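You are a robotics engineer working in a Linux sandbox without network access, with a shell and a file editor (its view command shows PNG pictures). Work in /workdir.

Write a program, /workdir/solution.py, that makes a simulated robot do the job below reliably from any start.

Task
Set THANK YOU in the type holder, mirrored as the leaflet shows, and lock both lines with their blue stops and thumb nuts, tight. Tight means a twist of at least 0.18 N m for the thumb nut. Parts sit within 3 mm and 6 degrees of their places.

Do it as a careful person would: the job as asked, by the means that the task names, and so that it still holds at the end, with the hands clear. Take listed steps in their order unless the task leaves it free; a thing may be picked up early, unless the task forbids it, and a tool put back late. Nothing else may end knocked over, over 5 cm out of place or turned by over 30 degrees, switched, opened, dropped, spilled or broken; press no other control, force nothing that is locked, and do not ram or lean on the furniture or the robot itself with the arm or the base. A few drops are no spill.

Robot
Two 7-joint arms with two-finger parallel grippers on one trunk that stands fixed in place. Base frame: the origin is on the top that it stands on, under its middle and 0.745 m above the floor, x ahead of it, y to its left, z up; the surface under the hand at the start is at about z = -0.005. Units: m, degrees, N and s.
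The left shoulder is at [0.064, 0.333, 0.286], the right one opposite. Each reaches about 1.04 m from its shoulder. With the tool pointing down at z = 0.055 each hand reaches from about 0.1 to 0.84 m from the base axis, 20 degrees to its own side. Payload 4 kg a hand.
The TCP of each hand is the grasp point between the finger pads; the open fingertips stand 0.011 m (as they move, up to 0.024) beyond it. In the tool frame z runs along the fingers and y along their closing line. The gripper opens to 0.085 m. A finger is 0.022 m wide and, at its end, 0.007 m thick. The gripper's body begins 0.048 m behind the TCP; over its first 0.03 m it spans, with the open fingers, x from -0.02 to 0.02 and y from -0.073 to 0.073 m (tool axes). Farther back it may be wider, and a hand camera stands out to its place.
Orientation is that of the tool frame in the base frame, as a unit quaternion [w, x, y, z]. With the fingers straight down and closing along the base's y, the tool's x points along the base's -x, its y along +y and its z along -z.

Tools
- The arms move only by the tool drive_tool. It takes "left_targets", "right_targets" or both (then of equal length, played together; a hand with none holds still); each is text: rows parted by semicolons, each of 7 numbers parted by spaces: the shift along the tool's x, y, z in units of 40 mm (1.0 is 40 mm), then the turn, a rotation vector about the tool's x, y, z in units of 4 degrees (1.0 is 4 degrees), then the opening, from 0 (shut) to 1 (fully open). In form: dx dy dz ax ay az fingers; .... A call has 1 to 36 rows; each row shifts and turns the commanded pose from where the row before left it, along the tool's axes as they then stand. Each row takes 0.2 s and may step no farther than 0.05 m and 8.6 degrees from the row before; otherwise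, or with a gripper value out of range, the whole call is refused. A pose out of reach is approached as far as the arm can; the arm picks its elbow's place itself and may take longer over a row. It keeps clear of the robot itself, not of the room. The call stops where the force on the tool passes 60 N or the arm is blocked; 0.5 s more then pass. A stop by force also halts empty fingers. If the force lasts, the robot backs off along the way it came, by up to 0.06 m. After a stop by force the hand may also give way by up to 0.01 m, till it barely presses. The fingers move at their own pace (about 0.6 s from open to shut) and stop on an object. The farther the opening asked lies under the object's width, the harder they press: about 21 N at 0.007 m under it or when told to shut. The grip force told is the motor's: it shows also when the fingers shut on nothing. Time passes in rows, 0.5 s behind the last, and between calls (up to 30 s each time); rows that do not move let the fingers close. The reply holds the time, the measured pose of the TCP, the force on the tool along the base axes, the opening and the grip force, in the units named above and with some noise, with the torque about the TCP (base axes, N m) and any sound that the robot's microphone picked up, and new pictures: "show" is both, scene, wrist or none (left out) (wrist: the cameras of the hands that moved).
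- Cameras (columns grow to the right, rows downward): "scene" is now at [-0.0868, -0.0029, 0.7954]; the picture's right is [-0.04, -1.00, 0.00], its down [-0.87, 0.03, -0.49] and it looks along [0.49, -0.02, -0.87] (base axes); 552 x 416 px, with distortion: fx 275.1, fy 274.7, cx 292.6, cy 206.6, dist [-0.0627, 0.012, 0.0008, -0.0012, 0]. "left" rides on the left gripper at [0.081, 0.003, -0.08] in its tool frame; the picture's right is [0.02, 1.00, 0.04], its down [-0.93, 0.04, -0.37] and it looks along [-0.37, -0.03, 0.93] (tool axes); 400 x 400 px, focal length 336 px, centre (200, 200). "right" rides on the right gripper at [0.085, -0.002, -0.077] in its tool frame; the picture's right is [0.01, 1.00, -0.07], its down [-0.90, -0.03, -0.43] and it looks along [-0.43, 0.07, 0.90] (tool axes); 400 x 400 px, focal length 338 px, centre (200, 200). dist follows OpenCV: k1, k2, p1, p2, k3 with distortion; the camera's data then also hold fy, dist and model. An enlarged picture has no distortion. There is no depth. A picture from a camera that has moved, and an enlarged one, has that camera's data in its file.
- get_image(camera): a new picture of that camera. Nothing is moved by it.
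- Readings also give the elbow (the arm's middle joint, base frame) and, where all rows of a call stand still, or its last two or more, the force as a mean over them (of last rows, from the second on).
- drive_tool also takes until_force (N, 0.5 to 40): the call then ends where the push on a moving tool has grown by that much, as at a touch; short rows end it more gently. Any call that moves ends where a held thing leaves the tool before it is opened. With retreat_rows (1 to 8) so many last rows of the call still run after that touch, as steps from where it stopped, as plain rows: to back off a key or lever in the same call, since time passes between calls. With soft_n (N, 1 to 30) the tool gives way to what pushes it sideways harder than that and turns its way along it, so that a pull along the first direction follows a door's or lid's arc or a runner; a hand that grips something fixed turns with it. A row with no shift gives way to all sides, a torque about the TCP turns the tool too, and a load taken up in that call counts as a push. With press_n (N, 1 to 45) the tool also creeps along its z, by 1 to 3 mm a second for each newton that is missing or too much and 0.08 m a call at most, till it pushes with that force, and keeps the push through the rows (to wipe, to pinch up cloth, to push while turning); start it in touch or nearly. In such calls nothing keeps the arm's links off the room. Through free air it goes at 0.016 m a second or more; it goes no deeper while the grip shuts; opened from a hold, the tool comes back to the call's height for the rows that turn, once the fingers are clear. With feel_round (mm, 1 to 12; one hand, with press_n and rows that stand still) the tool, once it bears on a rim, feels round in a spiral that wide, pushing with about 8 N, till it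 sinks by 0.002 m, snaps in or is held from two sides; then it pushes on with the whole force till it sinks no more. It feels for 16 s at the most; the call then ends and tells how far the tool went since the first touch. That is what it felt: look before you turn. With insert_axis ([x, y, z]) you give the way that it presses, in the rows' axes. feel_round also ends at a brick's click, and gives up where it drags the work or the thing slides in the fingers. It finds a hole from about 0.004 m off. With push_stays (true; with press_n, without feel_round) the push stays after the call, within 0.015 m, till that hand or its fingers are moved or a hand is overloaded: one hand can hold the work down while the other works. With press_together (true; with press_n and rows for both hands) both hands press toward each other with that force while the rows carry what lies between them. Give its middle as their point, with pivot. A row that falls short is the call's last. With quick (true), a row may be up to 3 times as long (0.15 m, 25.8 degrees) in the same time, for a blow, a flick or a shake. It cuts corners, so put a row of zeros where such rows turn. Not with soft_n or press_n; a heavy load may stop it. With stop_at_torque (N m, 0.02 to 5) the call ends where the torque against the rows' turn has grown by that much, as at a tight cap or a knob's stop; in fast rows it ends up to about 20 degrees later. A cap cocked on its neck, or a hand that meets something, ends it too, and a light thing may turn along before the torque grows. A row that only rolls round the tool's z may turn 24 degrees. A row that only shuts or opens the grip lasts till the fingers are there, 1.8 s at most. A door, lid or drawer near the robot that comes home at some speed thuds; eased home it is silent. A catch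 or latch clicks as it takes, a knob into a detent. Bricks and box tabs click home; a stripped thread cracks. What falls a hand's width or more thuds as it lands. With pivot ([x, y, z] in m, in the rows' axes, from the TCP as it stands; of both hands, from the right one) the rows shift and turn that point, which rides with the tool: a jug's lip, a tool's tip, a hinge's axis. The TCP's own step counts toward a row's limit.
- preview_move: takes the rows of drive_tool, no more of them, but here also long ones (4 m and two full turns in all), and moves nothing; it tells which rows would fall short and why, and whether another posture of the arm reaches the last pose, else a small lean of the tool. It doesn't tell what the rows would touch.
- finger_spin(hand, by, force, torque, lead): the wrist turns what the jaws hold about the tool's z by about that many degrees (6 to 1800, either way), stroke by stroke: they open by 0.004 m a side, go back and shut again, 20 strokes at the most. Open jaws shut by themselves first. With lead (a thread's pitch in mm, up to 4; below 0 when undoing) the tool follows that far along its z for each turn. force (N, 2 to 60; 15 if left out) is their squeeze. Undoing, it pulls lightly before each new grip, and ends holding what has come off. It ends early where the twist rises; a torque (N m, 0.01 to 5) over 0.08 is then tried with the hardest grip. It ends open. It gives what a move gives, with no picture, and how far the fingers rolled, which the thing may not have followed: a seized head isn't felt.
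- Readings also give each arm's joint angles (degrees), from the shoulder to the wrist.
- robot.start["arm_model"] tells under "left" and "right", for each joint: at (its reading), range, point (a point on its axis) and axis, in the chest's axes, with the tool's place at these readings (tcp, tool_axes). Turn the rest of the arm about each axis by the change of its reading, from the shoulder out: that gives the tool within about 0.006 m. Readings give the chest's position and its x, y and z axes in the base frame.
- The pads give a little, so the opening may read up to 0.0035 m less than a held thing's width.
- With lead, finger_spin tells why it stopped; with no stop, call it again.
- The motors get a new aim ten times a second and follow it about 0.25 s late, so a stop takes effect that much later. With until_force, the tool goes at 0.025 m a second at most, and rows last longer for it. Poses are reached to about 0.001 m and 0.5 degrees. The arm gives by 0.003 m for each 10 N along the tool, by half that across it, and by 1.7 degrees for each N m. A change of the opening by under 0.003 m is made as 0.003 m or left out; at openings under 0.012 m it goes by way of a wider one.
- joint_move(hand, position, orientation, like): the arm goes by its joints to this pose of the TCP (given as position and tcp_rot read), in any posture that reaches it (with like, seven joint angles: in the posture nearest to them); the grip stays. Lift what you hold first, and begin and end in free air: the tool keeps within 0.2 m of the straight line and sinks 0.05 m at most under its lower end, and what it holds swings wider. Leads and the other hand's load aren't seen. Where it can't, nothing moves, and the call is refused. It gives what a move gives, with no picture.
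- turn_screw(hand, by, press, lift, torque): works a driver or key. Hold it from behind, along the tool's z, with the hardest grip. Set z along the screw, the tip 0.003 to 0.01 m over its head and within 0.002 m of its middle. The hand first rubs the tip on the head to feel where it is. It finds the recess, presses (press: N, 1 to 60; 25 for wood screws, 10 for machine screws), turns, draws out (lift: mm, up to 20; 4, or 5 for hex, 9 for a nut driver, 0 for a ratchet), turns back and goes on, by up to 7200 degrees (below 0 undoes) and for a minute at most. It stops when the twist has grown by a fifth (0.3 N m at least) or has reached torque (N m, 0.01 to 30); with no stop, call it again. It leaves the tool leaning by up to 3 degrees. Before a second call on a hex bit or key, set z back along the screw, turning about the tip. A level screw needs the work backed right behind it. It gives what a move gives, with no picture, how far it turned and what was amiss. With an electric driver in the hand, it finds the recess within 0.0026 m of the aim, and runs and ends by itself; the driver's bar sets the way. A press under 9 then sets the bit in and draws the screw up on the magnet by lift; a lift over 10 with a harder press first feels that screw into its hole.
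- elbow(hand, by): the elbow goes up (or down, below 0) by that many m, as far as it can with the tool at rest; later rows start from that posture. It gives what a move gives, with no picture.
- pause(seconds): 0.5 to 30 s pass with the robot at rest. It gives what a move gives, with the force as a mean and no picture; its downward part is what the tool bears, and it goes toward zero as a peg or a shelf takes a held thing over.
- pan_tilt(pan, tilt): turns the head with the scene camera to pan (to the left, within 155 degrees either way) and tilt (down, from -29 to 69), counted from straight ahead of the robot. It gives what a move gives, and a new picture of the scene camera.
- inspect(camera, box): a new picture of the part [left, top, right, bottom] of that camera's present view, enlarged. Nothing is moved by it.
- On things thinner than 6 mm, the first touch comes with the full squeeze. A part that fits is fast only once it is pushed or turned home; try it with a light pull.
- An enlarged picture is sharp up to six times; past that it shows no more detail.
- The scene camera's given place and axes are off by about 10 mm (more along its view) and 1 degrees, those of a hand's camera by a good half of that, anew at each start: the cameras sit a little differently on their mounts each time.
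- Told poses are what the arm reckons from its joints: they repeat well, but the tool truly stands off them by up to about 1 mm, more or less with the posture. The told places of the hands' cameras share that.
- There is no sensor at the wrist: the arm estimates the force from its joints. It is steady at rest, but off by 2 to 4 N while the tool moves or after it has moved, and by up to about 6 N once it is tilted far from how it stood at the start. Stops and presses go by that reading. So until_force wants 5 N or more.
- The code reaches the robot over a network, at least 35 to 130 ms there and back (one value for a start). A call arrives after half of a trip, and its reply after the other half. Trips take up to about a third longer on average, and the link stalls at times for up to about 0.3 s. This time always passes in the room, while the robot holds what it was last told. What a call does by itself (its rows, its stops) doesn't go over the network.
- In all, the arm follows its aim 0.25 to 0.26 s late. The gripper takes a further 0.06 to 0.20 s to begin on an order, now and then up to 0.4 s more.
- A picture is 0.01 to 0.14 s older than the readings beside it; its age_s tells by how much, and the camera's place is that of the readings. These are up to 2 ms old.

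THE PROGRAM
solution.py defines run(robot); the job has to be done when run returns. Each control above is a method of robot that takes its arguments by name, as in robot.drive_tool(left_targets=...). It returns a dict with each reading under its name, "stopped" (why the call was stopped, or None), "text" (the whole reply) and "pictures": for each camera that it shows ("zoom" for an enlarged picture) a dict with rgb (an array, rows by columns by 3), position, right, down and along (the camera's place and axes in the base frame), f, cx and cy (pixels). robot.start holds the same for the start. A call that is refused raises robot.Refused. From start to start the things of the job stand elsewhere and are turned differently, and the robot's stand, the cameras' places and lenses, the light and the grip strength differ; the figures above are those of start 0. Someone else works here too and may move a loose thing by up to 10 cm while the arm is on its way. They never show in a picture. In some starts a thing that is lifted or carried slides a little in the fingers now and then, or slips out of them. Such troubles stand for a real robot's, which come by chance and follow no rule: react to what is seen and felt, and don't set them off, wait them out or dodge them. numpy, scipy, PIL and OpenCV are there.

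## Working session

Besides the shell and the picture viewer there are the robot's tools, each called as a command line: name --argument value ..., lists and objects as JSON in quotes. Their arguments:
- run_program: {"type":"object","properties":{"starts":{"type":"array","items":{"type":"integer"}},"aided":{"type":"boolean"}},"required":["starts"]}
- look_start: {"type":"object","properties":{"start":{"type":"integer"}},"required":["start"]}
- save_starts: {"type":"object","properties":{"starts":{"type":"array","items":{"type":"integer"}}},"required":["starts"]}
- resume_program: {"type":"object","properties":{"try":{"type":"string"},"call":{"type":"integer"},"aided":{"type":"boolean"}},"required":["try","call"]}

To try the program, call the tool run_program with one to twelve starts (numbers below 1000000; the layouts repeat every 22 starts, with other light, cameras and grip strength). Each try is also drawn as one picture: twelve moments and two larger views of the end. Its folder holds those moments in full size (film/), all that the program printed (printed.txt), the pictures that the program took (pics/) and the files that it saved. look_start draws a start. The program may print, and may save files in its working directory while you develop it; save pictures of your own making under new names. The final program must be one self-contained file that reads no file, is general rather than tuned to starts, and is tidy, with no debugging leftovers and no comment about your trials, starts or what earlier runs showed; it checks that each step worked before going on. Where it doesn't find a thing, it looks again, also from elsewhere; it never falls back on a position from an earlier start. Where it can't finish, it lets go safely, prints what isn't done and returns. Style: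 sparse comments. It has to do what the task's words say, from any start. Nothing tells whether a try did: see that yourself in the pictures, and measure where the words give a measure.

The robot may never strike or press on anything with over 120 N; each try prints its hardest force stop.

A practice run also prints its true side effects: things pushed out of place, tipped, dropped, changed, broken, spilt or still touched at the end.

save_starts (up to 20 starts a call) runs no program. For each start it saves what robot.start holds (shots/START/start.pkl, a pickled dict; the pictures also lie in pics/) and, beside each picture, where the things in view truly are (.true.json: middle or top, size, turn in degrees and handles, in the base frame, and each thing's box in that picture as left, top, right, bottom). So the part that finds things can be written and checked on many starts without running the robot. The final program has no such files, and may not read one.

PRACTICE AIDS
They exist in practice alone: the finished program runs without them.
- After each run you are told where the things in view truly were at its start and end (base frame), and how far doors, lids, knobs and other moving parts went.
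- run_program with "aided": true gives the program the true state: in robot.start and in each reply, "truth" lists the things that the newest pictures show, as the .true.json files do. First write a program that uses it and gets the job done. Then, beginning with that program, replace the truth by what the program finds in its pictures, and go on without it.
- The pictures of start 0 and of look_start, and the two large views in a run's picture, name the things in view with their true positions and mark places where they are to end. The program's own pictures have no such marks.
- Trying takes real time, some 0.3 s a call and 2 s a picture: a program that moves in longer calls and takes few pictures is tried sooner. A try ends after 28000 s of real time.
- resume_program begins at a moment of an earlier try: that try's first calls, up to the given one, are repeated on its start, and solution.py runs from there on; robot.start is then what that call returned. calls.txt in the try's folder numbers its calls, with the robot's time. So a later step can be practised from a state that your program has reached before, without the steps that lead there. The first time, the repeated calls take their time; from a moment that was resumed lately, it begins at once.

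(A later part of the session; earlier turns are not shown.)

View /workdir/dev/m0.png

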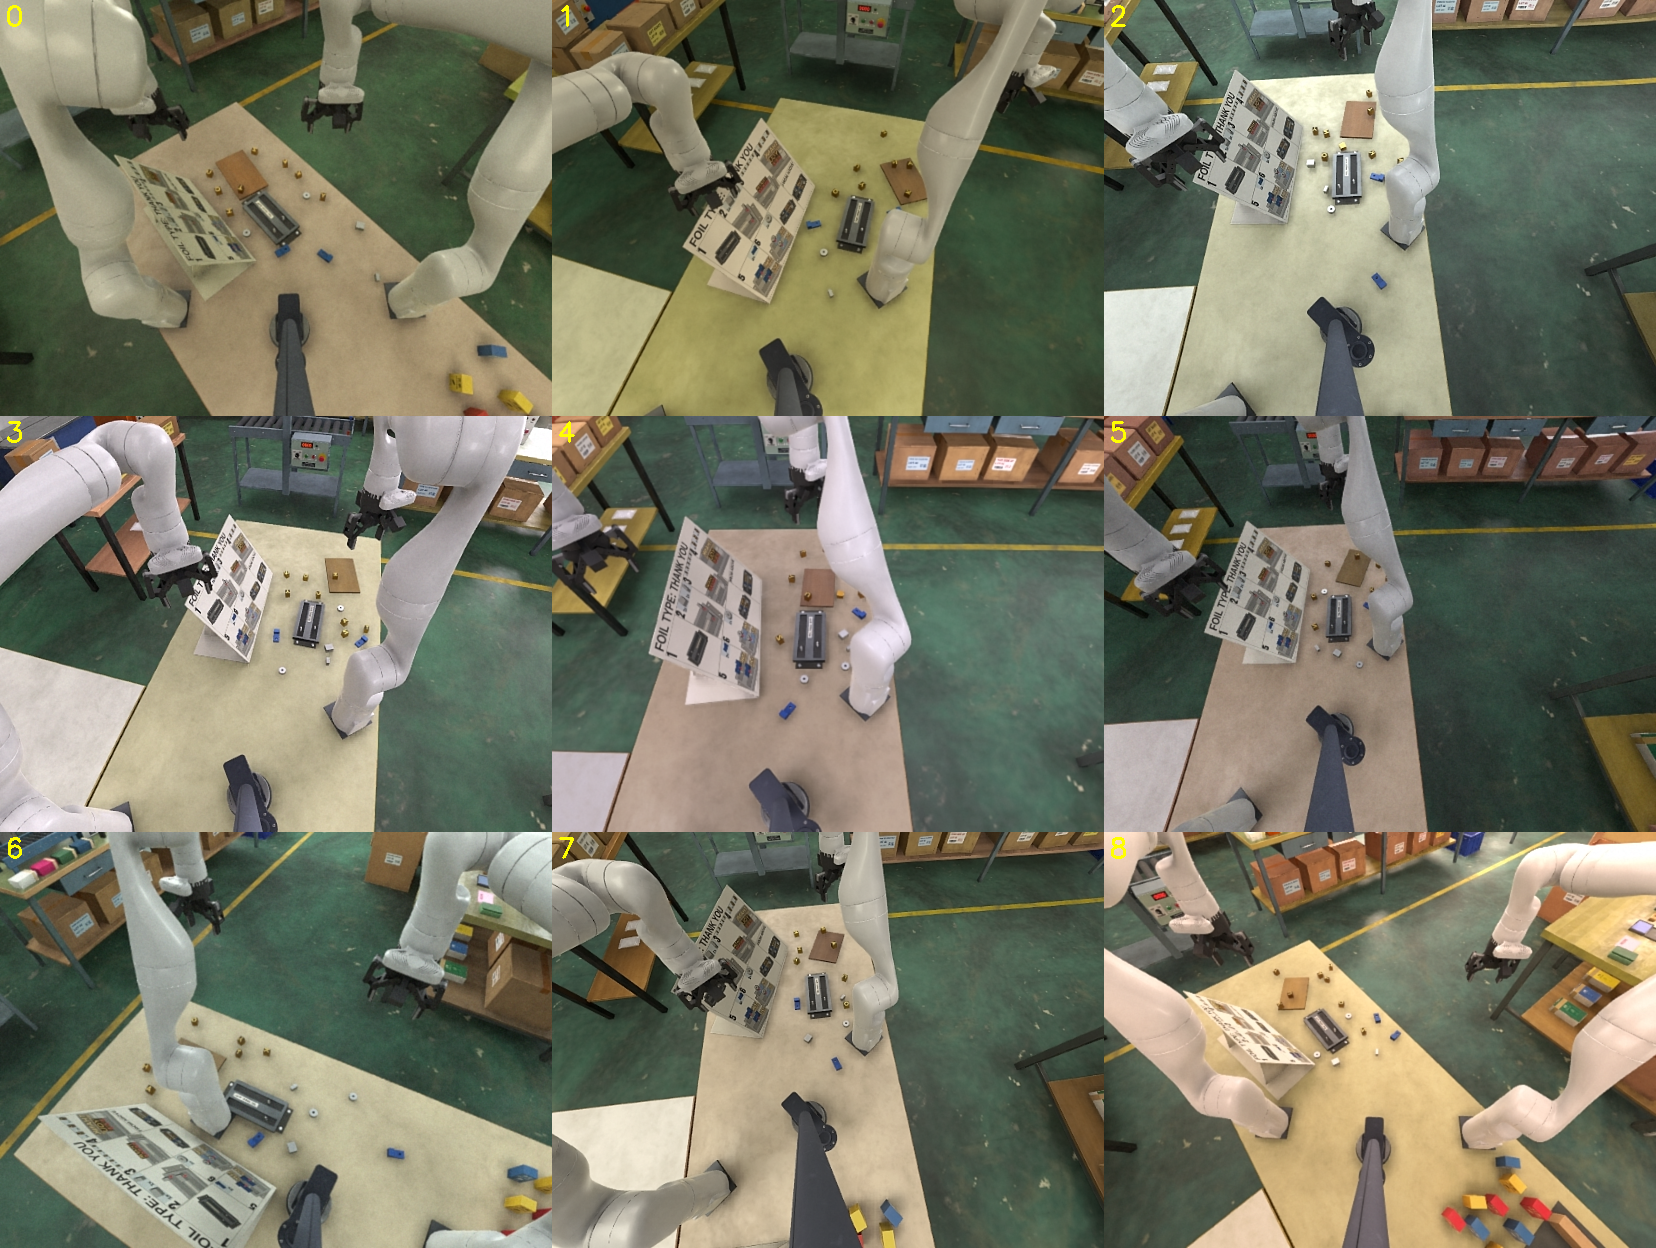

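View /workdir/dev/m1.png

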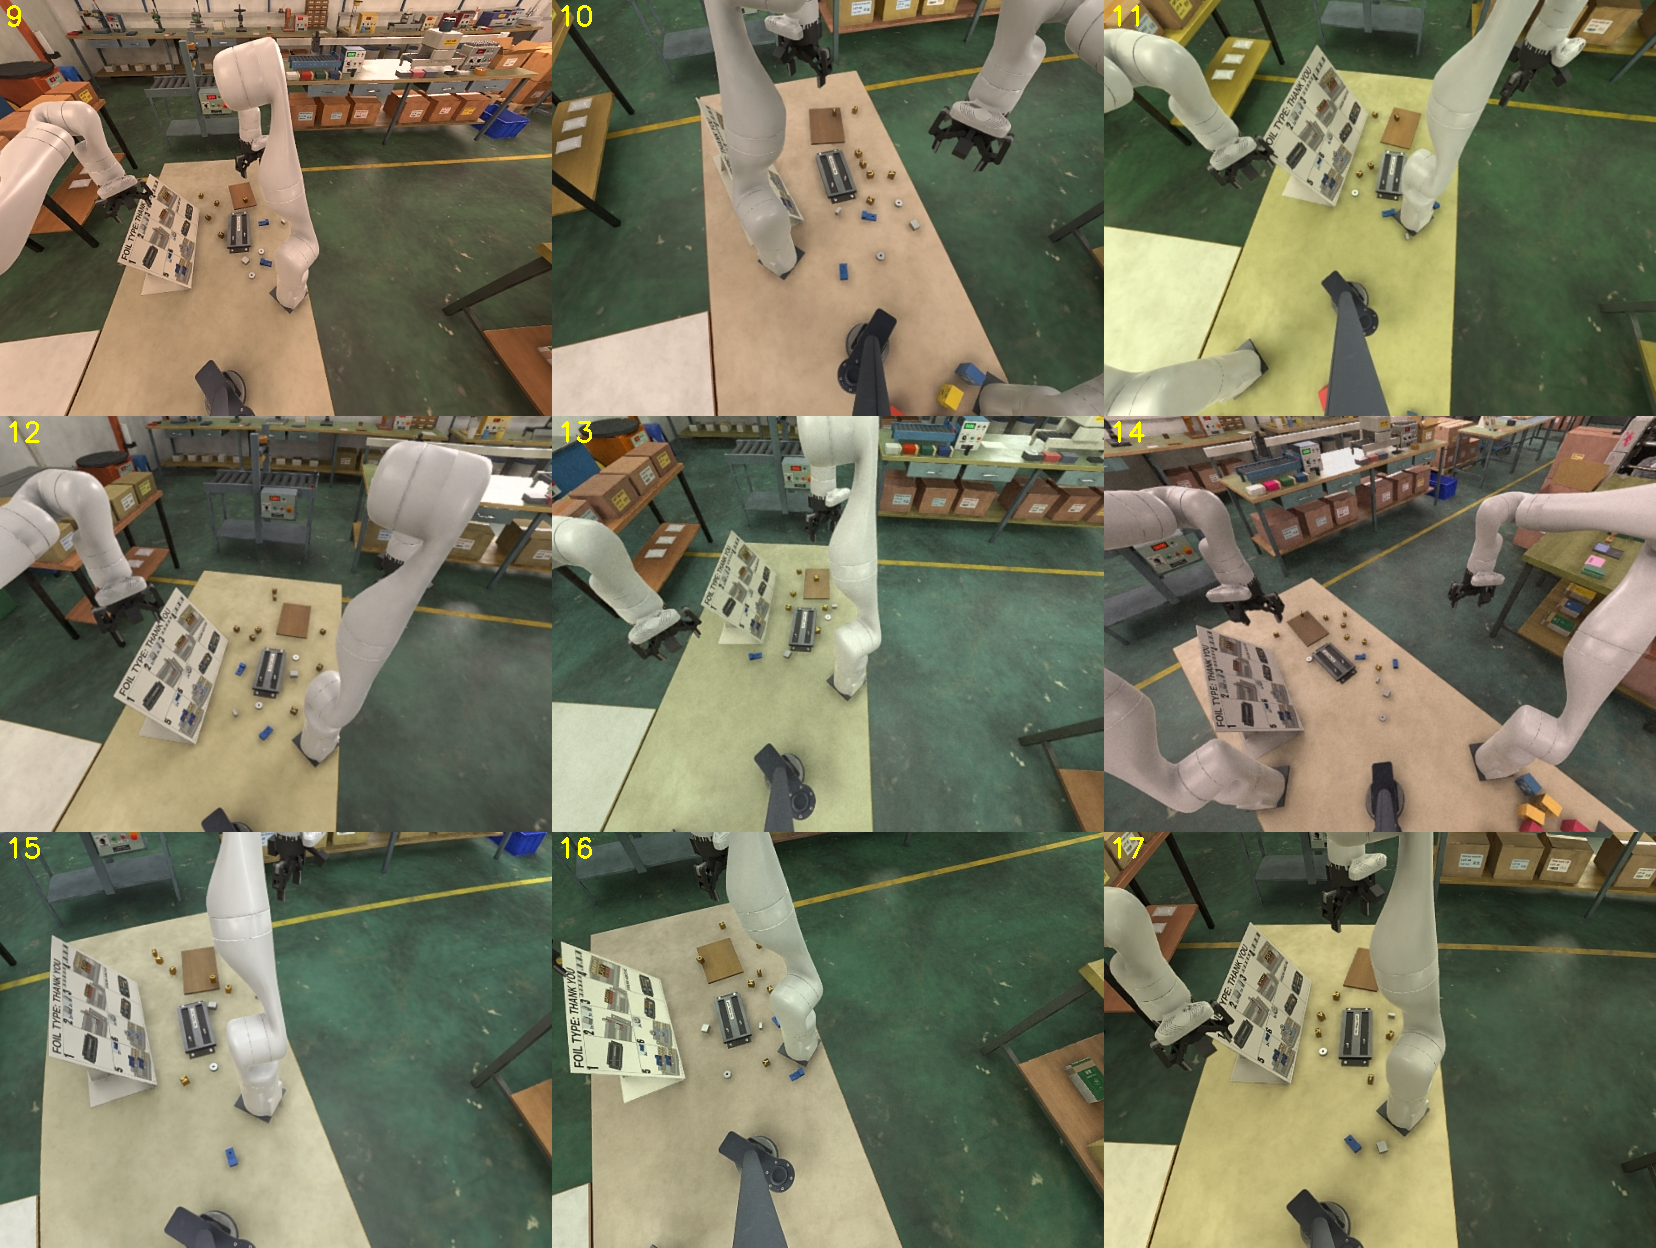

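View /workdir/dev/m2.png

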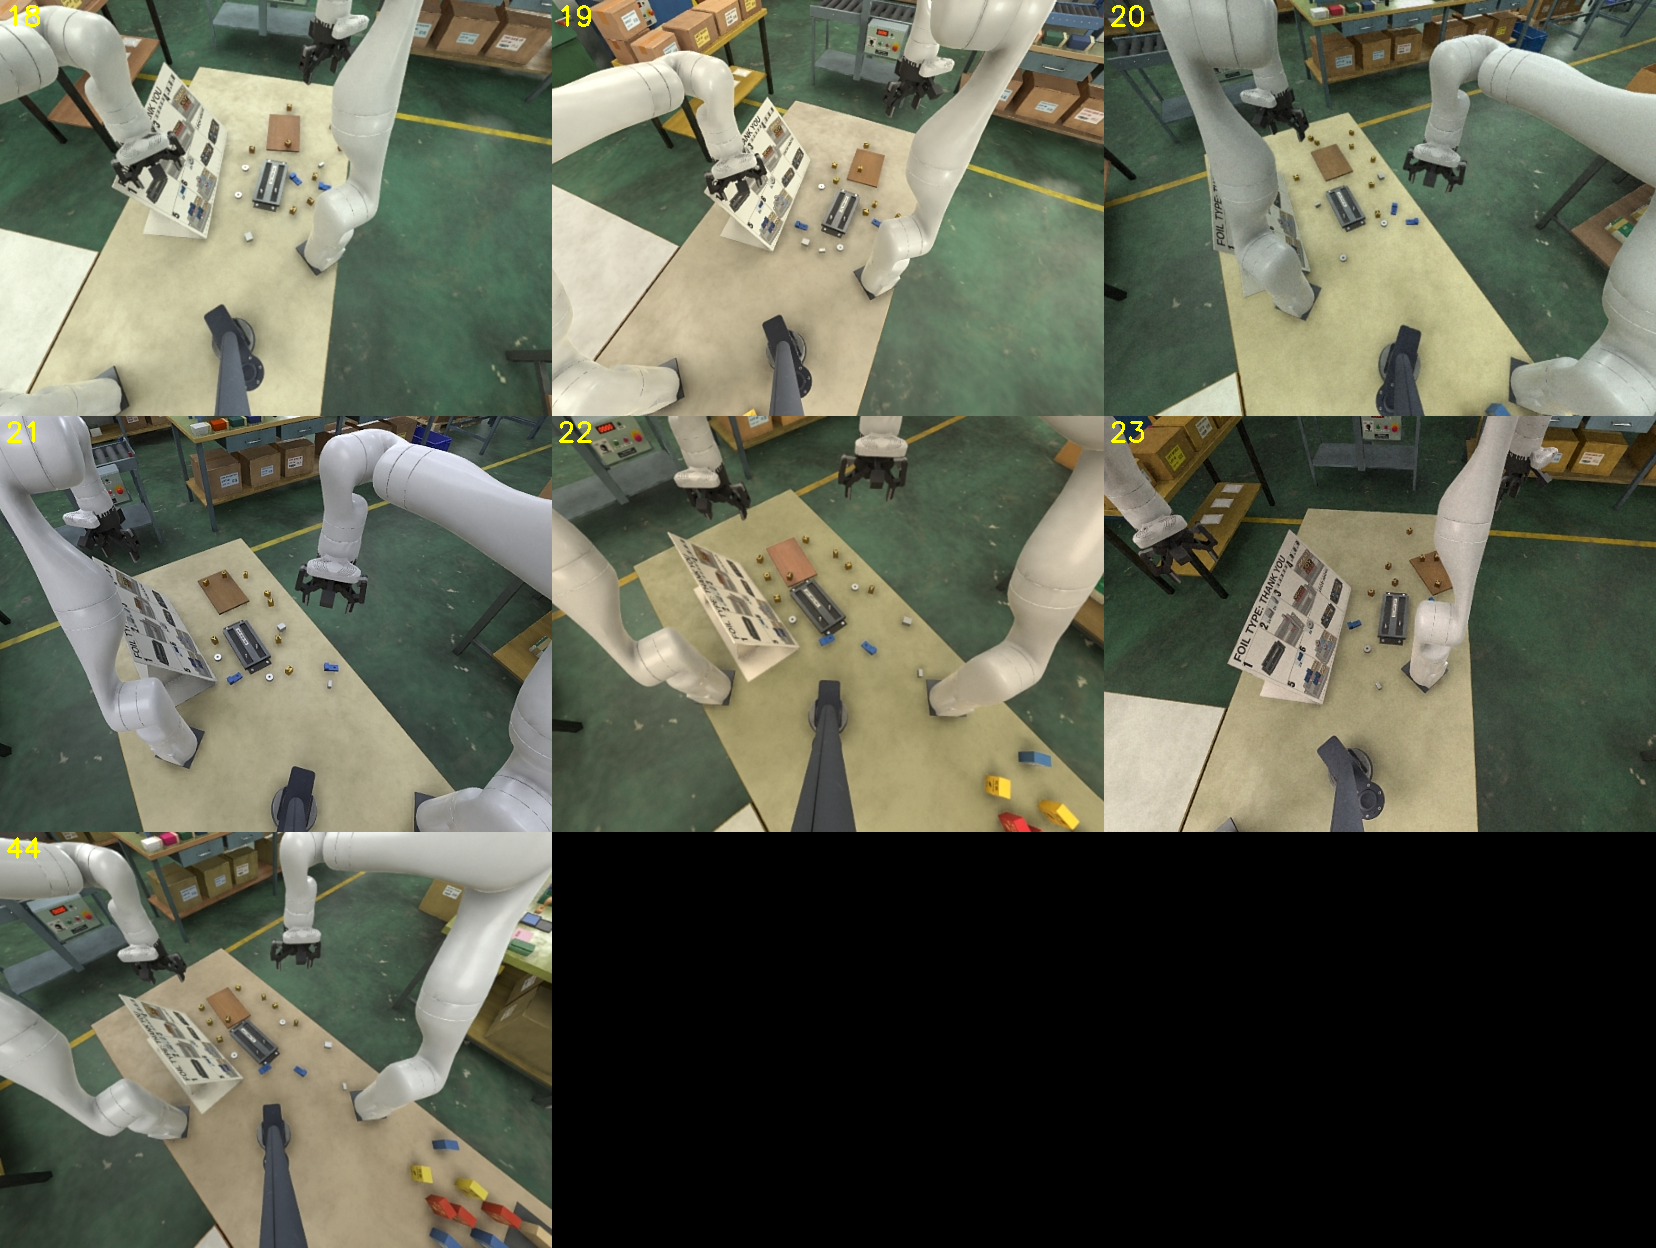

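```bash
cd /workdir; cat > dev/truth.py <<'E'
import json,glob
def truth(i):
    T={}
    for f in glob.glob(f'/workdir/shots/{i}/pics/*.true.json'):
        for t in json.load(open(f))['things']:
            T[(t['name'],tuple(t.get('centre',t.get('top',[]))))]=t
    return sorted(T.values(),key=lambda t:t['name'])
if __name__=='__main__':
  import sys
  for i in sys.argv[1:]:
    print('==',i)
    for t in truth(i): print('  ',t['name'][:14].ljust(14),t.get('centre'),t['size'],t['yaw'],t['tilt'],t['foot_top_z'],{k:v for k,v in t.items() if k not in('name','centre','size','yaw','tilt','foot_top_z','box')} or '')
E
python3 dev/truth.py 1 22 44; python3 - <<'E'
import sys; sys.path.insert(0,'/workdir/dev')
from truth import truth
import numpy as np
for i in list(range(24))+[44]:
    T=truth(i)
    print(i,len(T),[(t['name'],t['tilt']) for t in T if t['tilt']>0], [ (t['name'],round(min(np.hypot(t['centre'][0]-.06,abs(t['centre'][1])-.33),9),3)) for t in T if np.hypot(t['centre'][0]-.06,abs(t['centre'][1])-.33)<0.2],[t['size'] for t in T if t['name'] in('end stop',)][:1])
print(set(t['name'] for i in range(24) for t in truth(i)))
E
cat > solution.py <<'E'
import numpy as np
from PIL import Image
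def run(robot):
    r=robot.inspect(camera='scene',box=[20,90,200,290])
    for b in ([40,170,160,260],[40,130,160,210],[40,95,140,175],[165,155,235,235]):
        r=robot.inspect(camera='scene',box=b)
        print(r['text'], r['pictures']['zoom']['rgb'].shape)
E
```

```text
== 1
   end stop       [0.331, -0.276, 0.003] [0.043, 0.02, 0.018] 73.0 0 [-0.006, 0.012] 
   leaflet        [0.395, -0.14, 0.126] [0.418, 0.192, 0.264] -49.0 0 [-0.006, 0.258] 
   letter a type  [0.342, -0.686, 0.014] [0.018, 0.02, 0.022] -130.0 0 [0.003, 0.025] 
   letter h type  [0.524, -0.72, 0.005] [0.015, 0.02, 0.022] -179.0 0 [-0.006, 0.016] 
   letter k type  [0.252, -0.594, 0.014] [0.015, 0.02, 0.022] 113.0 0 [0.003, 0.025] 
   letter n type  [0.377, -0.644, 0.014] [0.016, 0.02, 0.022] 49.0 0 [0.003, 0.025] 
   letter o type  [0.39, -0.399, 0.005] [0.017, 0.02, 0.022] 110.0 0 [-0.006, 0.016] 
   letter u type  [0.441, -0.527, 0.005] [0.016, 0.02, 0.022] 17.0 0 [-0.006, 0.016] 
   letter y type  [0.366, -0.491, 0.005] [0.017, 0.02, 0.022] 7.0 0 [-0.006, 0.016] 
   short spacing  [0.119, -0.196, 0.003] [0.009, 0.02, 0.018] -101.0 0 [-0.006, 0.012] 
   thumb nut      [0.232, -0.249, 0.0] [0.024, 0.022, 0.011] 47.0 0 [-0.006, 0.006] 
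   type board     [0.306, -0.639, -0.001] [0.185, 0.12, 0.008] -18.0 0 [-0.006, 0.003] 
== 22
   end stop       [0.206, -0.115, 0.004] [0.047, 0.021, 0.019] -133.0 0 [-0.005, 0.014] 
   end stop       [0.224, 0.013, 0.007] [0.047, 0.021, 0.019] 120.0 14 [-0.005, 0.019] 
   leaflet        [0.295, 0.29, 0.121] [0.399, 0.183, 0.252] 39.0 0 [-0.005, 0.247] 
   letter a type  [0.563, -0.002, 0.007] [0.019, 0.021, 0.024] 93.0 0 [-0.005, 0.018] 
   letter h type  [0.363, 0.185, 0.007] [0.017, 0.021, 0.024] -166.0 0 [-0.005, 0.018] 
   letter k type  [0.51, -0.049, 0.007] [0.016, 0.021, 0.024] -154.0 0 [-0.005, 0.018] 
   letter n type  [0.625, 0.111, 0.007] [0.017, 0.021, 0.024] 153.0 0 [-0.005, 0.018] 
   letter o type  [0.45, 0.231, 0.007] [0.018, 0.021, 0.024] -159.0 0 [-0.005, 0.018] 
   letter t type  [0.449, 0.152, 0.015] [0.015, 0.021, 0.024] 76.0 0 [0.003, 0.027] 
   letter u type  [0.526, 0.27, 0.007] [0.017, 0.021, 0.024] -104.0 0 [-0.005, 0.018] 
   letter y type  [0.414, -0.128, 0.007] [0.018, 0.021, 0.024] -105.0 0 [-0.005, 0.018] 
   long spacing b [0.3, -0.238, 0.004] [0.026, 0.021, 0.019] -107.0 0 [-0.005, 0.014] 
   short spacing  [0.131, -0.263, 0.004] [0.01, 0.021, 0.019] -91.0 0 [-0.005, 0.014] 
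   thumb nut      [0.289, 0.127, 0.001] [0.025, 0.024, 0.012] -111.0 0 [-0.005, 0.007] 
   thumb nut      [0.423, -0.073, 0.001] [0.025, 0.024, 0.012] 105.0 0 [-0.005, 0.007] 
   type board     [0.527, 0.158, -0.001] [0.196, 0.115, 0.008] 31.0 0 [-0.005, 0.003] 
== 44
   end stop       [0.206, -0.115, 0.004] [0.047, 0.021, 0.019] -133.0 0 [-0.005, 0.014] 
   end stop       [0.224, 0.013, 0.007] [0.047, 0.021, 0.019] 120.0 14 [-0.005, 0.019] 
   leaflet        [0.295, 0.29, 0.121] [0.399, 0.183, 0.252] 39.0 0 [-0.005, 0.247] 
   letter a type  [0.563, -0.002, 0.007] [0.019, 0.021, 0.024] 93.0 0 [-0.005, 0.018] 
   letter h type  [0.363, 0.185, 0.007] [0.017, 0.021, 0.024] -166.0 0 [-0.005, 0.018] 
   letter k type  [0.51, -0.049, 0.007] [0.016, 0.021, 0.024] -154.0 0 [-0.005, 0.018] 
   letter n type  [0.625, 0.111, 0.007] [0.017, 0.021, 0.024] 153.0 0 [-0.005, 0.018] 
   letter o type  [0.45, 0.231, 0.007] [0.018, 0.021, 0.024] -159.0 0 [-0.005, 0.018] 
   letter t type  [0.449, 0.152, 0.015] [0.015, 0.021, 0.024] 76.0 0 [0.003, 0.027] 
   letter u type  [0.526, 0.27, 0.007] [0.017, 0.021, 0.024] -104.0 0 [-0.005, 0.018] 
   letter y type  [0.414, -0.128, 0.007] [0.018, 0.021, 0.024] -105.0 0 [-0.005, 0.018] 
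   long spacing b [0.3, -0.238, 0.004] [0.026, 0.021, 0.019] -107.0 0 [-0.005, 0.014] 
   short spacing  [0.131, -0.263, 0.004] [0.01, 0.021, 0.019] -91.0 0 [-0.005, 0.014] 
   thumb nut      [0.289, 0.127, 0.001] [0.025, 0.024, 0.012] -111.0 0 [-0.005, 0.007] 
   thumb nut      [0.423, -0.073, 0.001] [0.025, 0.024, 0.012] 105.0 0 [-0.005, 0.007] 
   type board     [0.527, 0.158, -0.001] [0.196, 0.115, 0.008] 31.0 0 [-0.005, 0.003] 
0 16 [('end stop', 14)] [('short spacing block', np.float64(0.098))] [[0.047, 0.021, 0.019]]
1 12 [] [('short spacing block', np.float64(0.146)), ('thumb nut', np.float64(0.19))] [[0.043, 0.02, 0.018]]
2 15 [('letter h type', 90)] [('end stop', np.float64(0.175))] [[0.047, 0.022, 0.019]]
3 16 [] [('short spacing block', np.float64(0.181))] [[0.043, 0.02, 0.018]]
4 16 [('letter h type', 90)] [('short spacing block', np.float64(0.164)), ('thumb nut', np.float64(0.112)), ('thumb nut', np.float64(0.182))] [[0.047, 0.021, 0.019]]
5 11 [] [('end stop', np.float64(0.175)), ('long spacing block', np.float64(0.179)), ('thumb nut', np.float64(0.124))] [[0.045, 0.021, 0.019]]
6 13 [] [('end stop', np.float64(0.135)), ('type board', np.float64(0.199))] [[0.045, 0.021, 0.018]]
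7 14 [] [('end stop', np.float64(0.139)), ('letter o type', np.float64(0.155)), ('thumb nut', np.float64(0.09))] [[0.046, 0.021, 0.019]]
8 15 [] [] [[0.047, 0.022, 0.019]]
9 15 [] [('end stop', np.float64(0.15)), ('thumb nut', np.float64(0.155))] [[0.046, 0.021, 0.019]]
10 16 [] [('end stop', np.float64(0.188))] [[0.047, 0.022, 0.02]]
11 15 [] [('end stop', np.float64(0.089)), ('end stop', np.float64(0.093)), ('long spacing block', np.float64(0.156)), ('short spacing block', np.float64(0.074))] [[0.045, 0.021, 0.019]]
12 15 [] [('end stop', np.float64(0.152)), ('letter n type', np.float64(0.119))] [[0.044, 0.02, 0.018]]
13 14 [] [] [[0.046, 0.021, 0.019]]
14 16 [] [] [[0.044, 0.02, 0.018]]
15 14 [] [('end stop', np.float64(0.163)), ('thumb nut', np.float64(0.162))] [[0.043, 0.02, 0.018]]
16 15 [] [('end stop', np.float64(0.091)), ('end stop', np.float64(0.118)), ('letter y type', np.float64(0.115)), ('short spacing block', np.float64(0.146))] [[0.042, 0.02, 0.018]]
17 0 [] [] []
18 16 [] [('letter n type', np.float64(0.161)), ('letter t type', np.float64(0.176))] [[0.043, 0.02, 0.018]]
19 14 [] [('short spacing block', np.float64(0.193)), ('thumb nut', np.float64(0.152))] [[0.042, 0.02, 0.018]]
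20 16 [] [('thumb nut', np.float64(0.18))] [[0.043, 0.02, 0.018]]
21 16 [] [] [[0.044, 0.02, 0.018]]
22 16 [('end stop', 14)] [('short spacing block', np.float64(0.098))] [[0.047, 0.021, 0.019]]
23 14 [] [('short spacing block', np.float64(0.146)), ('thumb nut', np.float64(0.19))] [[0.043, 0.02, 0.018]]
44 16 [('end stop', 14)] [('short spacing block', np.float64(0.098))] [[0.047, 0.021, 0.019]]
{'letter n type', 'thumb nut', 'short spacing block', 'letter t type', 'leaflet', 'letter o type', 'end stop', 'letter h type', 'letter a type', 'long spacing block', 'type board', 'letter y type', 'letter u type', 'letter k type'}
```

run_program --starts '[15]' --aided true

```text
start 15: the program ran to its end; ended at 1 s after 5 calls; force stops 0; side effects: none; picture: runs/003_start15/film.png
truly, at the start (base frame, m): letter t type middle [0.657, -0.637, 0.008], turned 42.0 degrees; letter h type middle [0.349, -0.727, 0.008], turned -52.0 degrees; letter a type middle [0.618, -0.614, 0.008], turned 97.0 degrees; letter n type middle [0.266, -0.28, 0.008], turned -28.0 degrees; letter y type middle [0.545, -0.595, 0.008], turned -159.0 degrees; letter o type middle [0.397, -0.62, 0.016], turned -141.0 degrees; letter u type middle [0.333, -0.61, 0.008], turned -160.0 degrees; short spacing block middle [0.238, -0.632, 0.006], turned 10.0 degrees; end stop middle [0.175, -0.553, 0.006], turned -133.0 degrees; long spacing block middle [0.34, -0.53, 0.006], turned 20.0 degrees; end stop middle [0.053, -0.167, 0.006], turned 138.0 degrees; thumb nut middle [0.221, -0.352, 0.003], turned -13.0 degrees; leaflet middle [0.537, -0.301, 0.122], turned -42.0 degrees; type board middle [0.472, -0.646, 0.001], turned -51.0 degrees
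truly, at the end (base frame, m): letter t type middle [0.657, -0.637, 0.008], turned 42.0 degrees; letter h type middle [0.349, -0.727, 0.008], turned -52.0 degrees; letter a type middle [0.618, -0.614, 0.008], turned 97.0 degrees; letter n type middle [0.266, -0.28, 0.008], turned -28.0 degrees; letter y type middle [0.545, -0.595, 0.008], turned -159.0 degrees; letter o type middle [0.397, -0.62, 0.016], turned -141.0 degrees; letter u type middle [0.333, -0.61, 0.008], turned -160.0 degrees; short spacing block middle [0.238, -0.632, 0.006], turned 10.0 degrees; end stop middle [0.175, -0.553, 0.006], turned -133.0 degrees; long spacing block middle [0.34, -0.53, 0.006], turned 20.0 degrees; end stop middle [0.053, -0.167, 0.006], turned 138.0 degrees; thumb nut middle [0.221, -0.352, 0.003], turned -13.0 degrees; leaflet middle [0.537, -0.301, 0.122], turned -42.0 degrees; type board middle [0.472, -0.646, 0.001], turned -51.0 degrees
4.17 times; it has an f, cx and cy of its own (417, 552, 3)
4.13 times; it has an f, cx and cy of its own (417, 552, 3)
4.78 times; it has an f, cx and cy of its own (417, 552, 3)
5.16 times; it has an f, cx and cy of its own (417, 552, 3)
```

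```bash
cd /workdir; ls -R runs/003_start15 | head -60; cat runs/003_start15/calls.txt; head -c 1500 runs/003_start15/printed.txt; cat > dev/cat.py <<'E'
import sys,cv2,numpy as np
# usage: cat.py out cols scale files...
out,cols,sc=sys.argv[1],int(sys.argv[2]),float(sys.argv[3])
ims=[]
for f in sys.argv[4:]:
    im=cv2.imread(f)
    im=cv2.resize(im,None,fx=sc,fy=sc,interpolation=cv2.INTER_CUBIC if sc>1 else cv2.INTER_AREA)
    cv2.putText(im,f.split('/')[-1][:-4],(3,14),0,0.45,(0,255,255),1)
    ims.append(im)
h=max(i.shape[0] for i in ims);w=max(i.shape[1] for i in ims)
ims=[np.pad(i,((0,h-i.shape[0]),(0,w-i.shape[1]),(0,0))) for i in ims]
while len(ims)%cols: ims.append(ims[0]*0)
cv2.imwrite(out,np.vstack([np.hstack(ims[i:i+cols]) for i in range(0,len(ims),cols)]))
E
python3 dev/cat.py dev/a.png 3 1 runs/003_start15/pics/*zoom*.png
```

```text
runs/003_start15:
calls.txt
film
film.png
pics
printed.txt
solution.py

runs/003_start15/film:
00_0s.png
01_0s.png
02_0s.png
03_0s.png
04_0s.png
05_0s.png
06_1s.png
07_1s.png
08_1s.png
09_1s.png
10_1s.png
11_1s.png

runs/003_start15/pics:
000_left.json
000_left.png
000_right.json
000_right.png
000_scene.json
000_scene.png
001_zoom.json
001_zoom.png
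002_zoom.json
002_zoom.png
003_zoom.json
003_zoom.png
004_zoom.json
004_zoom.png
005_zoom.json
005_zoom.png
1 0.1 s inspect
2 0.2 s inspect
3 0.3 s inspect
4 0.4 s inspect
5 0.5 s inspect
4.17 times; it has an f, cx and cy of its own (417, 552, 3)
4.13 times; it has an f, cx and cy of its own (417, 552, 3)
4.78 times; it has an f, cx and cy of its own (417, 552, 3)
5.16 times; it has an f, cx and cy of its own (417, 552, 3)
```

View /workdir/dev/a.png

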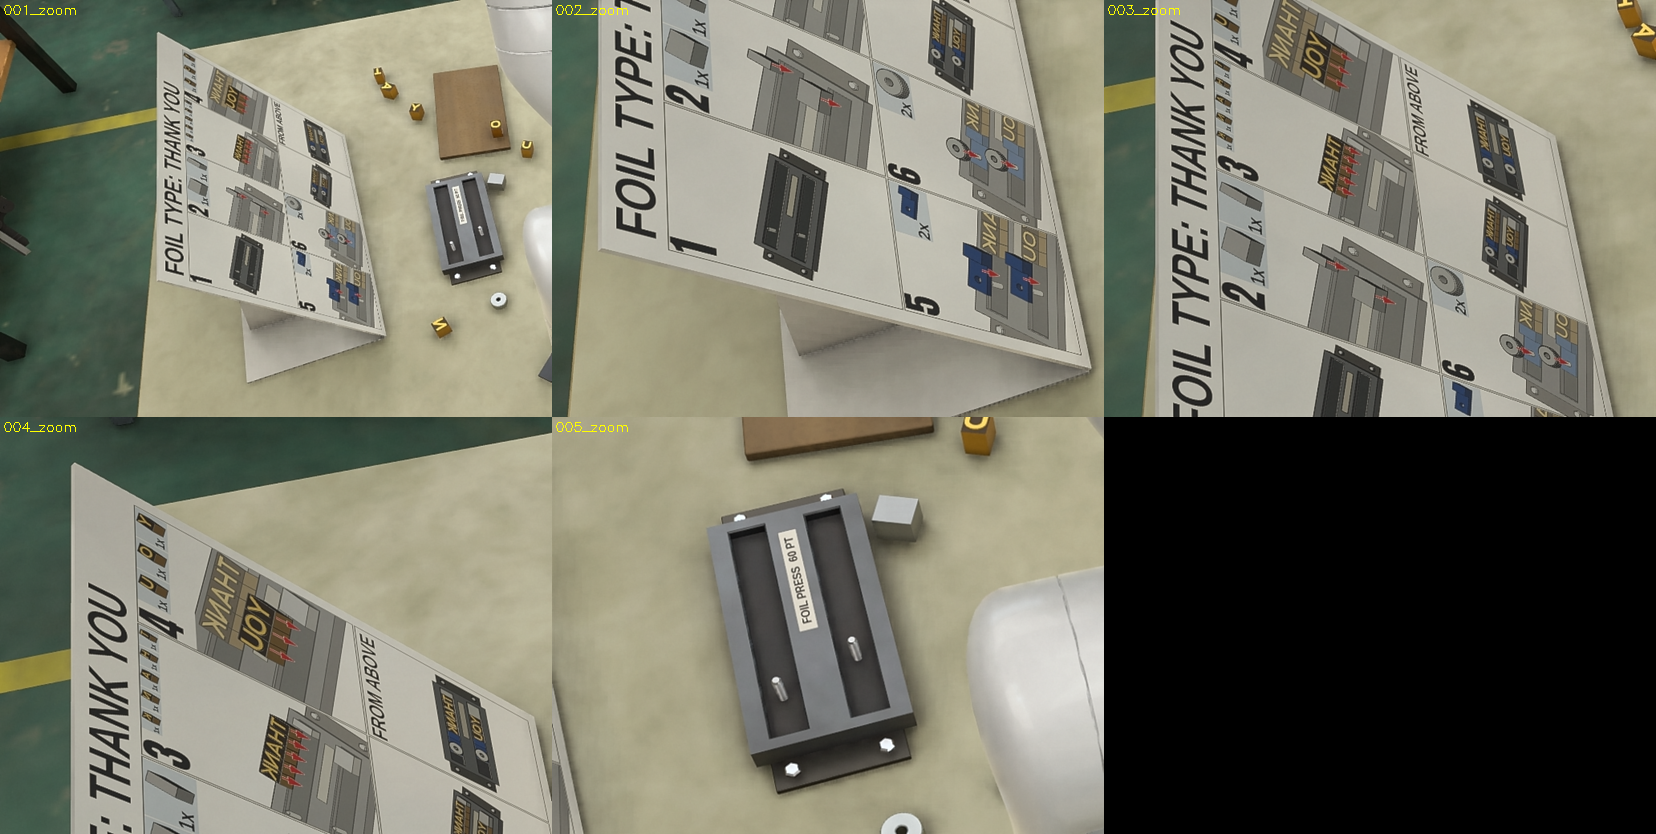

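View /workdir/runs/003_start15/film.png

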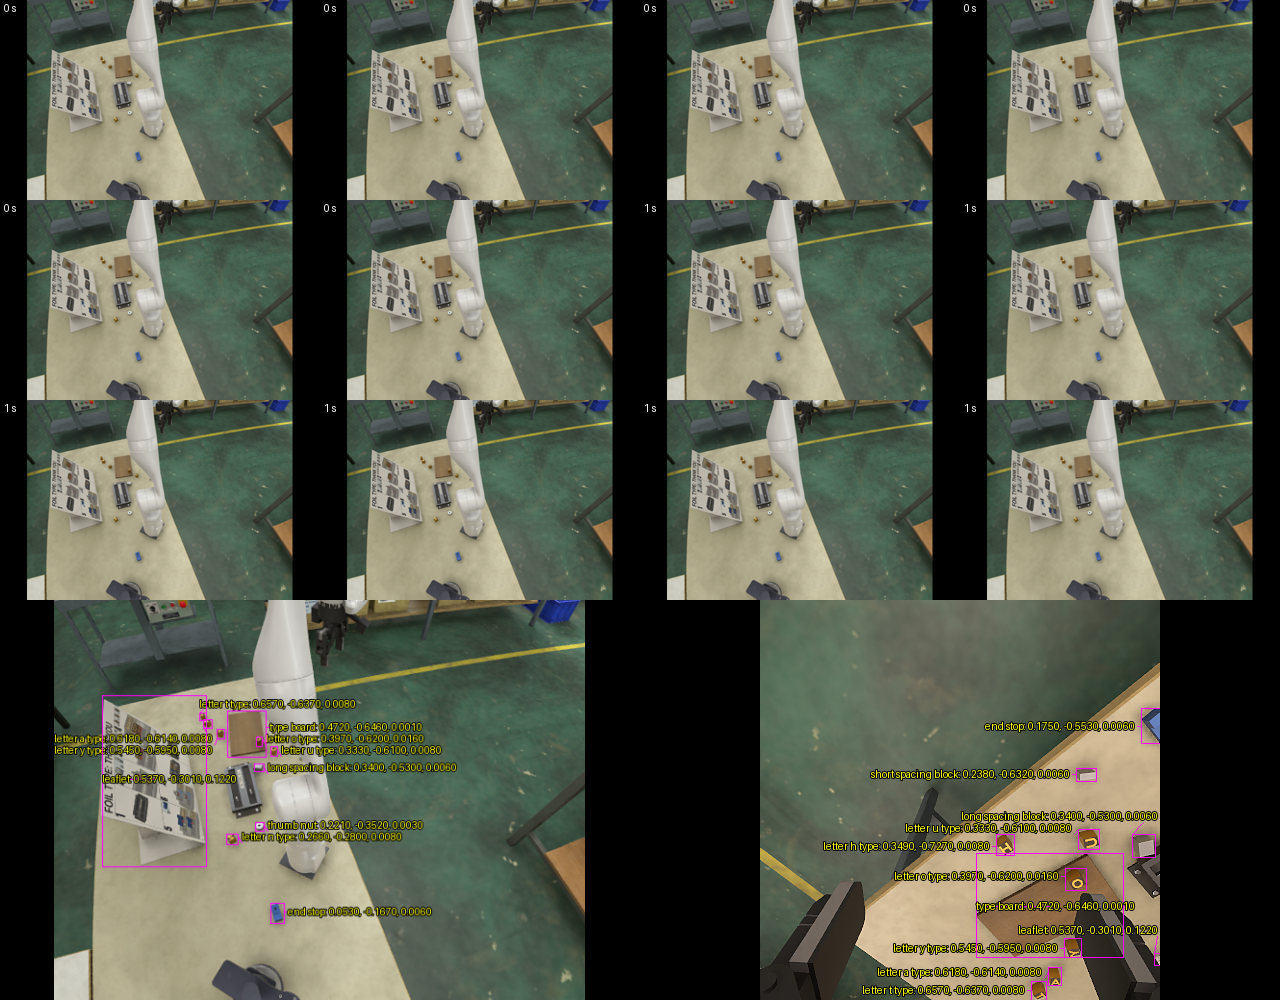

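```bash
cd /workdir; cat > dev/base.py <<'E'
import numpy as np, cv2, pickle
from scipy.spatial.transform import Rotation as Rot
def qmat(q): return Rot.from_quat([q[1],q[2],q[3],q[0]]).as_matrix()
def matq(R):
    x,y,z,w=Rot.from_matrix(R).as_quat(); return [w,x,y,z]
def Rz(d): return Rot.from_euler('z',d,degrees=True).as_matrix()
def Ry(d): return Rot.from_euler('y',d,degrees=True).as_matrix()
def Rx(d): return Rot.from_euler('x',d,degrees=True).as_matrix()
def down(yaw): return Rz(yaw)@np.diag([-1.,1,-1])
class Arm:
    def __init__(s,robot,side):
        s.r=robot;s.side=side;s.take(robot.start);s.open=min(1,robot.start[side+'_opening']/0.085)
    def take(s,rep):
        s.rep=rep;s.p=np.array(rep[s.side+'_position']);s.R=qmat(rep[s.side+'_tcp_rot'])
    def rows(s,p,R,step=0.04,ang=8,opening=None,n=1):
        if opening is not None: s.open=opening/0.085
        rv=Rot.from_matrix(s.R.T@R).as_rotvec(degrees=True)
        n=max(n,int(np.ceil(max(np.linalg.norm(p-s.p)/step,np.linalg.norm(rv)/ang))))
        out=[];Rc=s.R
        for i in range(n):
            d=Rc.T@(p-s.p)/n/0.04
            out.append(' '.join('%.5f'%v for v in [*d,*(rv/n/4),s.open]))
            Rc=Rc@Rot.from_rotvec(rv/n,degrees=True).as_matrix()
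        return out
    def go(s,p,R=None,step=0.04,opening=None,n=1,**kw):
        p=np.array(p,float);R=s.R if R is None else R
        rows=s.rows(p,R,step,opening=opening,n=n)
        for i in range(0,len(rows),36):
            rep=s.r.drive_tool(**{s.side+'_targets':';'.join(rows[i:i+36])},**kw)
            s.take(rep)
            if rep['stopped']: print('STOP',rep['stopped']);break
        return rep
    def jm(s,p,R,**kw):
        rep=s.r.joint_move(hand=s.side,position=[float(v) for v in p],orientation=[float(v) for v in matq(R)],**kw);s.take(rep);return rep
    def campose(s,target,R,dist):
        pic=s.r.start['pictures'][s.side];R0=qmat(s.r.start[s.side+'_tcp_rot']);p0=np.array(s.r.start[s.side+'_position'])
        c=R0.T@(pic['position']-p0);a=R0.T@pic['along']
        return np.array(target)-R@(c+a*dist)
def proj(pic,P):
    d=np.array(P)-pic['position'];z=d@pic['along']
    return np.stack([pic['cx']+pic['f']*(d@pic['right'])/z,pic['cy']+pic['f']*(d@pic['down'])/z],-1)
def zoom(r,cam,pic,P,half):
    u,v=proj(pic,P)
    return r.inspect(camera=cam,box=[int(max(0,u-half)),int(max(0,v-half)),int(min(400,u+half)),int(min(400,v+half))])
E
cat dev/base.py > solution.py; cat >> solution.py <<'E'
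def run(robot):
    A=Arm(robot,'right');L=Arm(robot,'left')
    print(L.go([0.35,0.65,0.4])['text'])
    R=down(129)@Ry(-25)
    R=down(129)@Ry(-25)
    print(R[:,2])
    p=A.campose([0.295,0.29,0.121],R,0.40)
    print(p)
    print(A.jm(p,R)['text'])
    robot.get_image(camera='right')
    for b in ([20,90,140,210],[110,90,230,210],[190,90,310,210],[270,90,390,210],[20,190,140,310],[110,190,230,310],[190,190,310,310],[270,190,390,310]):
        rep=robot.inspect(camera='right',box=b)
    print(rep)
    R=down(35)@Ry(25)
    A.go(A.campose([0.34,0.06,0],R,0.28),R)
    rep=robot.get_image(camera='right')
    print({k:v for k,v in rep.items() if k!='pictures'})
    for b in ([100,50,300,250],[100,150,300,350]):
        rep=robot.inspect(camera='right',box=b)
    for P in ([0.206,-0.115,0.004],[0.423,-0.073,0.001],[0.414,-0.128,0.007],[0.224,0.013,0.007]):
        for R in (down(35)@Ry(25),down(110)@Ry(-25)):
            A.go(A.campose(P,R,0.22),R)
            pic=robot.get_image(camera='right')['pictures']['right']
            zoom(robot,'right',pic,P,50)
    R=down(125)@Ry(-25)
    A.go(A.campose([0.34,0.06,0],R,0.25),R)
    robot.get_image(camera='right')
    for b in ([20,100,220,300],[180,100,380,300]):
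        rep=robot.inspect(camera='right',box=b)
E
```

```text
(no output)
```

run_program --starts '[0]' --aided true

```text
start 0: the program ran to its end; ended at 46 s after 43 calls; force stops 0; side effects: none; picture: runs/004_start0/film.png
truly, at the start (base frame, m): letter t type middle [0.449, 0.152, 0.015], turned 76.0 degrees; letter h type middle [0.363, 0.185, 0.007], turned -166.0 degrees; letter a type middle [0.563, -0.002, 0.007], turned 93.0 degrees; letter n type middle [0.625, 0.111, 0.007], turned 153.0 degrees; letter k type middle [0.51, -0.049, 0.007], turned -154.0 degrees; letter y type middle [0.414, -0.128, 0.007], turned -105.0 degrees; letter o type middle [0.45, 0.231, 0.007], turned -159.0 degrees; letter u type middle [0.526, 0.27, 0.007], turned -104.0 degrees; short spacing block middle [0.131, -0.263, 0.004], turned -91.0 degrees; end stop middle [0.206, -0.115, 0.004], turned -133.0 degrees; long spacing block middle [0.3, -0.238, 0.004], turned -107.0 degrees; end stop middle [0.224, 0.013, 0.007], turned 120.0 degrees; thumb nut middle [0.289, 0.127, 0.001], turned -111.0 degrees; thumb nut middle [0.423, -0.073, 0.001], turned 105.0 degrees; leaflet middle [0.295, 0.29, 0.121], turned 39.0 degrees; type board middle [0.527, 0.158, -0.001], turned 31.0 degrees
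truly, at the end (base frame, m): letter t type middle [0.449, 0.152, 0.015], turned 76.0 degrees; letter h type middle [0.363, 0.185, 0.007], turned -166.0 degrees; letter n type middle [0.625, 0.111, 0.007], turned 153.0 degrees; letter y type middle [0.414, -0.128, 0.007], turned -105.0 degrees; letter o type middle [0.45, 0.231, 0.007], turned -159.0 degrees; letter u type middle [0.526, 0.27, 0.007], turned -104.0 degrees; short spacing block middle [0.131, -0.263, 0.004], turned -91.0 degrees; end stop middle [0.206, -0.115, 0.004], turned -133.0 degrees; long spacing block middle [0.3, -0.238, 0.004], turned -107.0 degrees; end stop middle [0.224, 0.013, 0.007], turned 120.0 degrees; thumb nut middle [0.289, 0.127, 0.001], turned -111.0 degrees; thumb nut middle [0.423, -0.073, 0.001], turned 105.0 degrees; type board middle [0.527, 0.158, -0.001], turned 31.0 degrees; leaflet middle [0.295, 0.29, 0.121], turned 39.0 degrees
169, 150],
        [166, 168, 148],
        [165, 169, 147]]], shape=(400, 400, 3), dtype=uint8)}}}
{'stopped': None, 'text': 'taken', 'taken': '', 'truth': [{'name': 'letter t type', 'centre': [0.449, 0.152, 0.015], 'size': [0.015, 0.021, 0.024], 'yaw': 76.0, 'tilt': 0, 'foot_top_z': [0.003, 0.027]}, {'name': 'letter h type', 'centre': [0.363, 0.185, 0.007], 'size': [0.017, 0.021, 0.024], 'yaw': -166.0, 'tilt': 0, 'foot_top_z': [-0.005, 0.018]}, {'name': 'letter a type', 'centre': [0.563, -0.002, 0.007], 'size': [0.019, 0.021, 0.024], 'yaw': 93.0, 'tilt': 0, 'foot_top_z': [-0.005, 0.018]}, {'name': 'letter n type', 'centre': [0.625, 0.111, 0.007], 'size': [0.017, 0.021, 0.024], 'yaw': 153.0, 'tilt': 0, 'foot_top_z': [-0.005, 0.018]}, {'name': 'letter k type', 'centre': [0.51, -0.049, 0.007], 'size': [0.016, 0.021, 0.024], 'yaw': -154.0, 'tilt':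 0, 'foot_top_z': [-0.005, 0.018]}, {'name': 'letter y type', 'centre': [0.414, -0.128, 0.007], 'size': [0.018, 0.021, 0.024], 'yaw': -105.0, 'tilt': 0, 'foot_top_z': [-0.005, 0.018]}, {'name': 'letter o type', 'centre': [0.45, 0.231, 0.007], 'size': [0.018, 0.021, 0.024], 'yaw': -159.0, 'tilt': 0, 'foot_top_z': [-0.005, 0.018]}, {'name': 'letter u type', 'centre': [0.526, 0.27, 0.007], 'size': [0.017, 0.021, 0.024], 'yaw': -104.0, 'tilt': 0, 'foot_top_z': [-0.005, 0.018]}, {'name': 'short spacing block', 'centre': [0.131, -0.263, 0.004], 'size': [0.01, 0.021, 0.019], 'yaw': -91.0, 'tilt': 0, 'foot_top_z': [-0.005, 0.014]}, {'name': 'end stop', 'centre': [0.206, -0.115, 0.004], 'size': [0.047, 0.021, 0.019], 'yaw': -133.0, 'tilt': 0, 'foot_top_z': [-0.005, 0.014]}, {'name': 'long spacing block', 'centre': [0.3, -0.238, 0.004], 'size': [0.026, 0.021, 0.019], 'yaw': -107.0, 'tilt': 0, 'foot_top_z': [-0.005, 0.014]}, {'name': 'end stop', 'centre': [0.224, 0.013, 0.007], 'size': [0.047, 0.021, 0.019], 'yaw': 120.0, 'tilt': 14, 'foot_top_z': [-0.005, 0.019]}, {'name': 'thumb nut', 'centre': [0.289, 0.127, 0.001], 'size': [0.025, 0.024, 0.012], 'yaw': -111.0, 'tilt': 0, 'foot_top_z': [-0.005, 0.007]}, {'name': 'thumb nut', 'centre': [0.423, -0.073, 0.001], 'size': [0.025, 0.024, 0.012], 'yaw': 105.0, 'tilt': 0, 'foot_top_z': [-0.005, 0.007]}, {'name': 'type board', 'centre': [0.527, 0.158, -0.001], 'size': [0.196, 0.115, 0.008], 'yaw': 31.0, 'tilt': 0, 'foot_top_z': [-0.005, 0.003]}, {'name': 'leaflet', 'centre': [0.295, 0.29, 0.121], 'size': [0.399, 0.183, 0.252], 'yaw': 39.0, 'tilt': 0, 'foot_top_z': [-0.005, 0.247]}]}
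```

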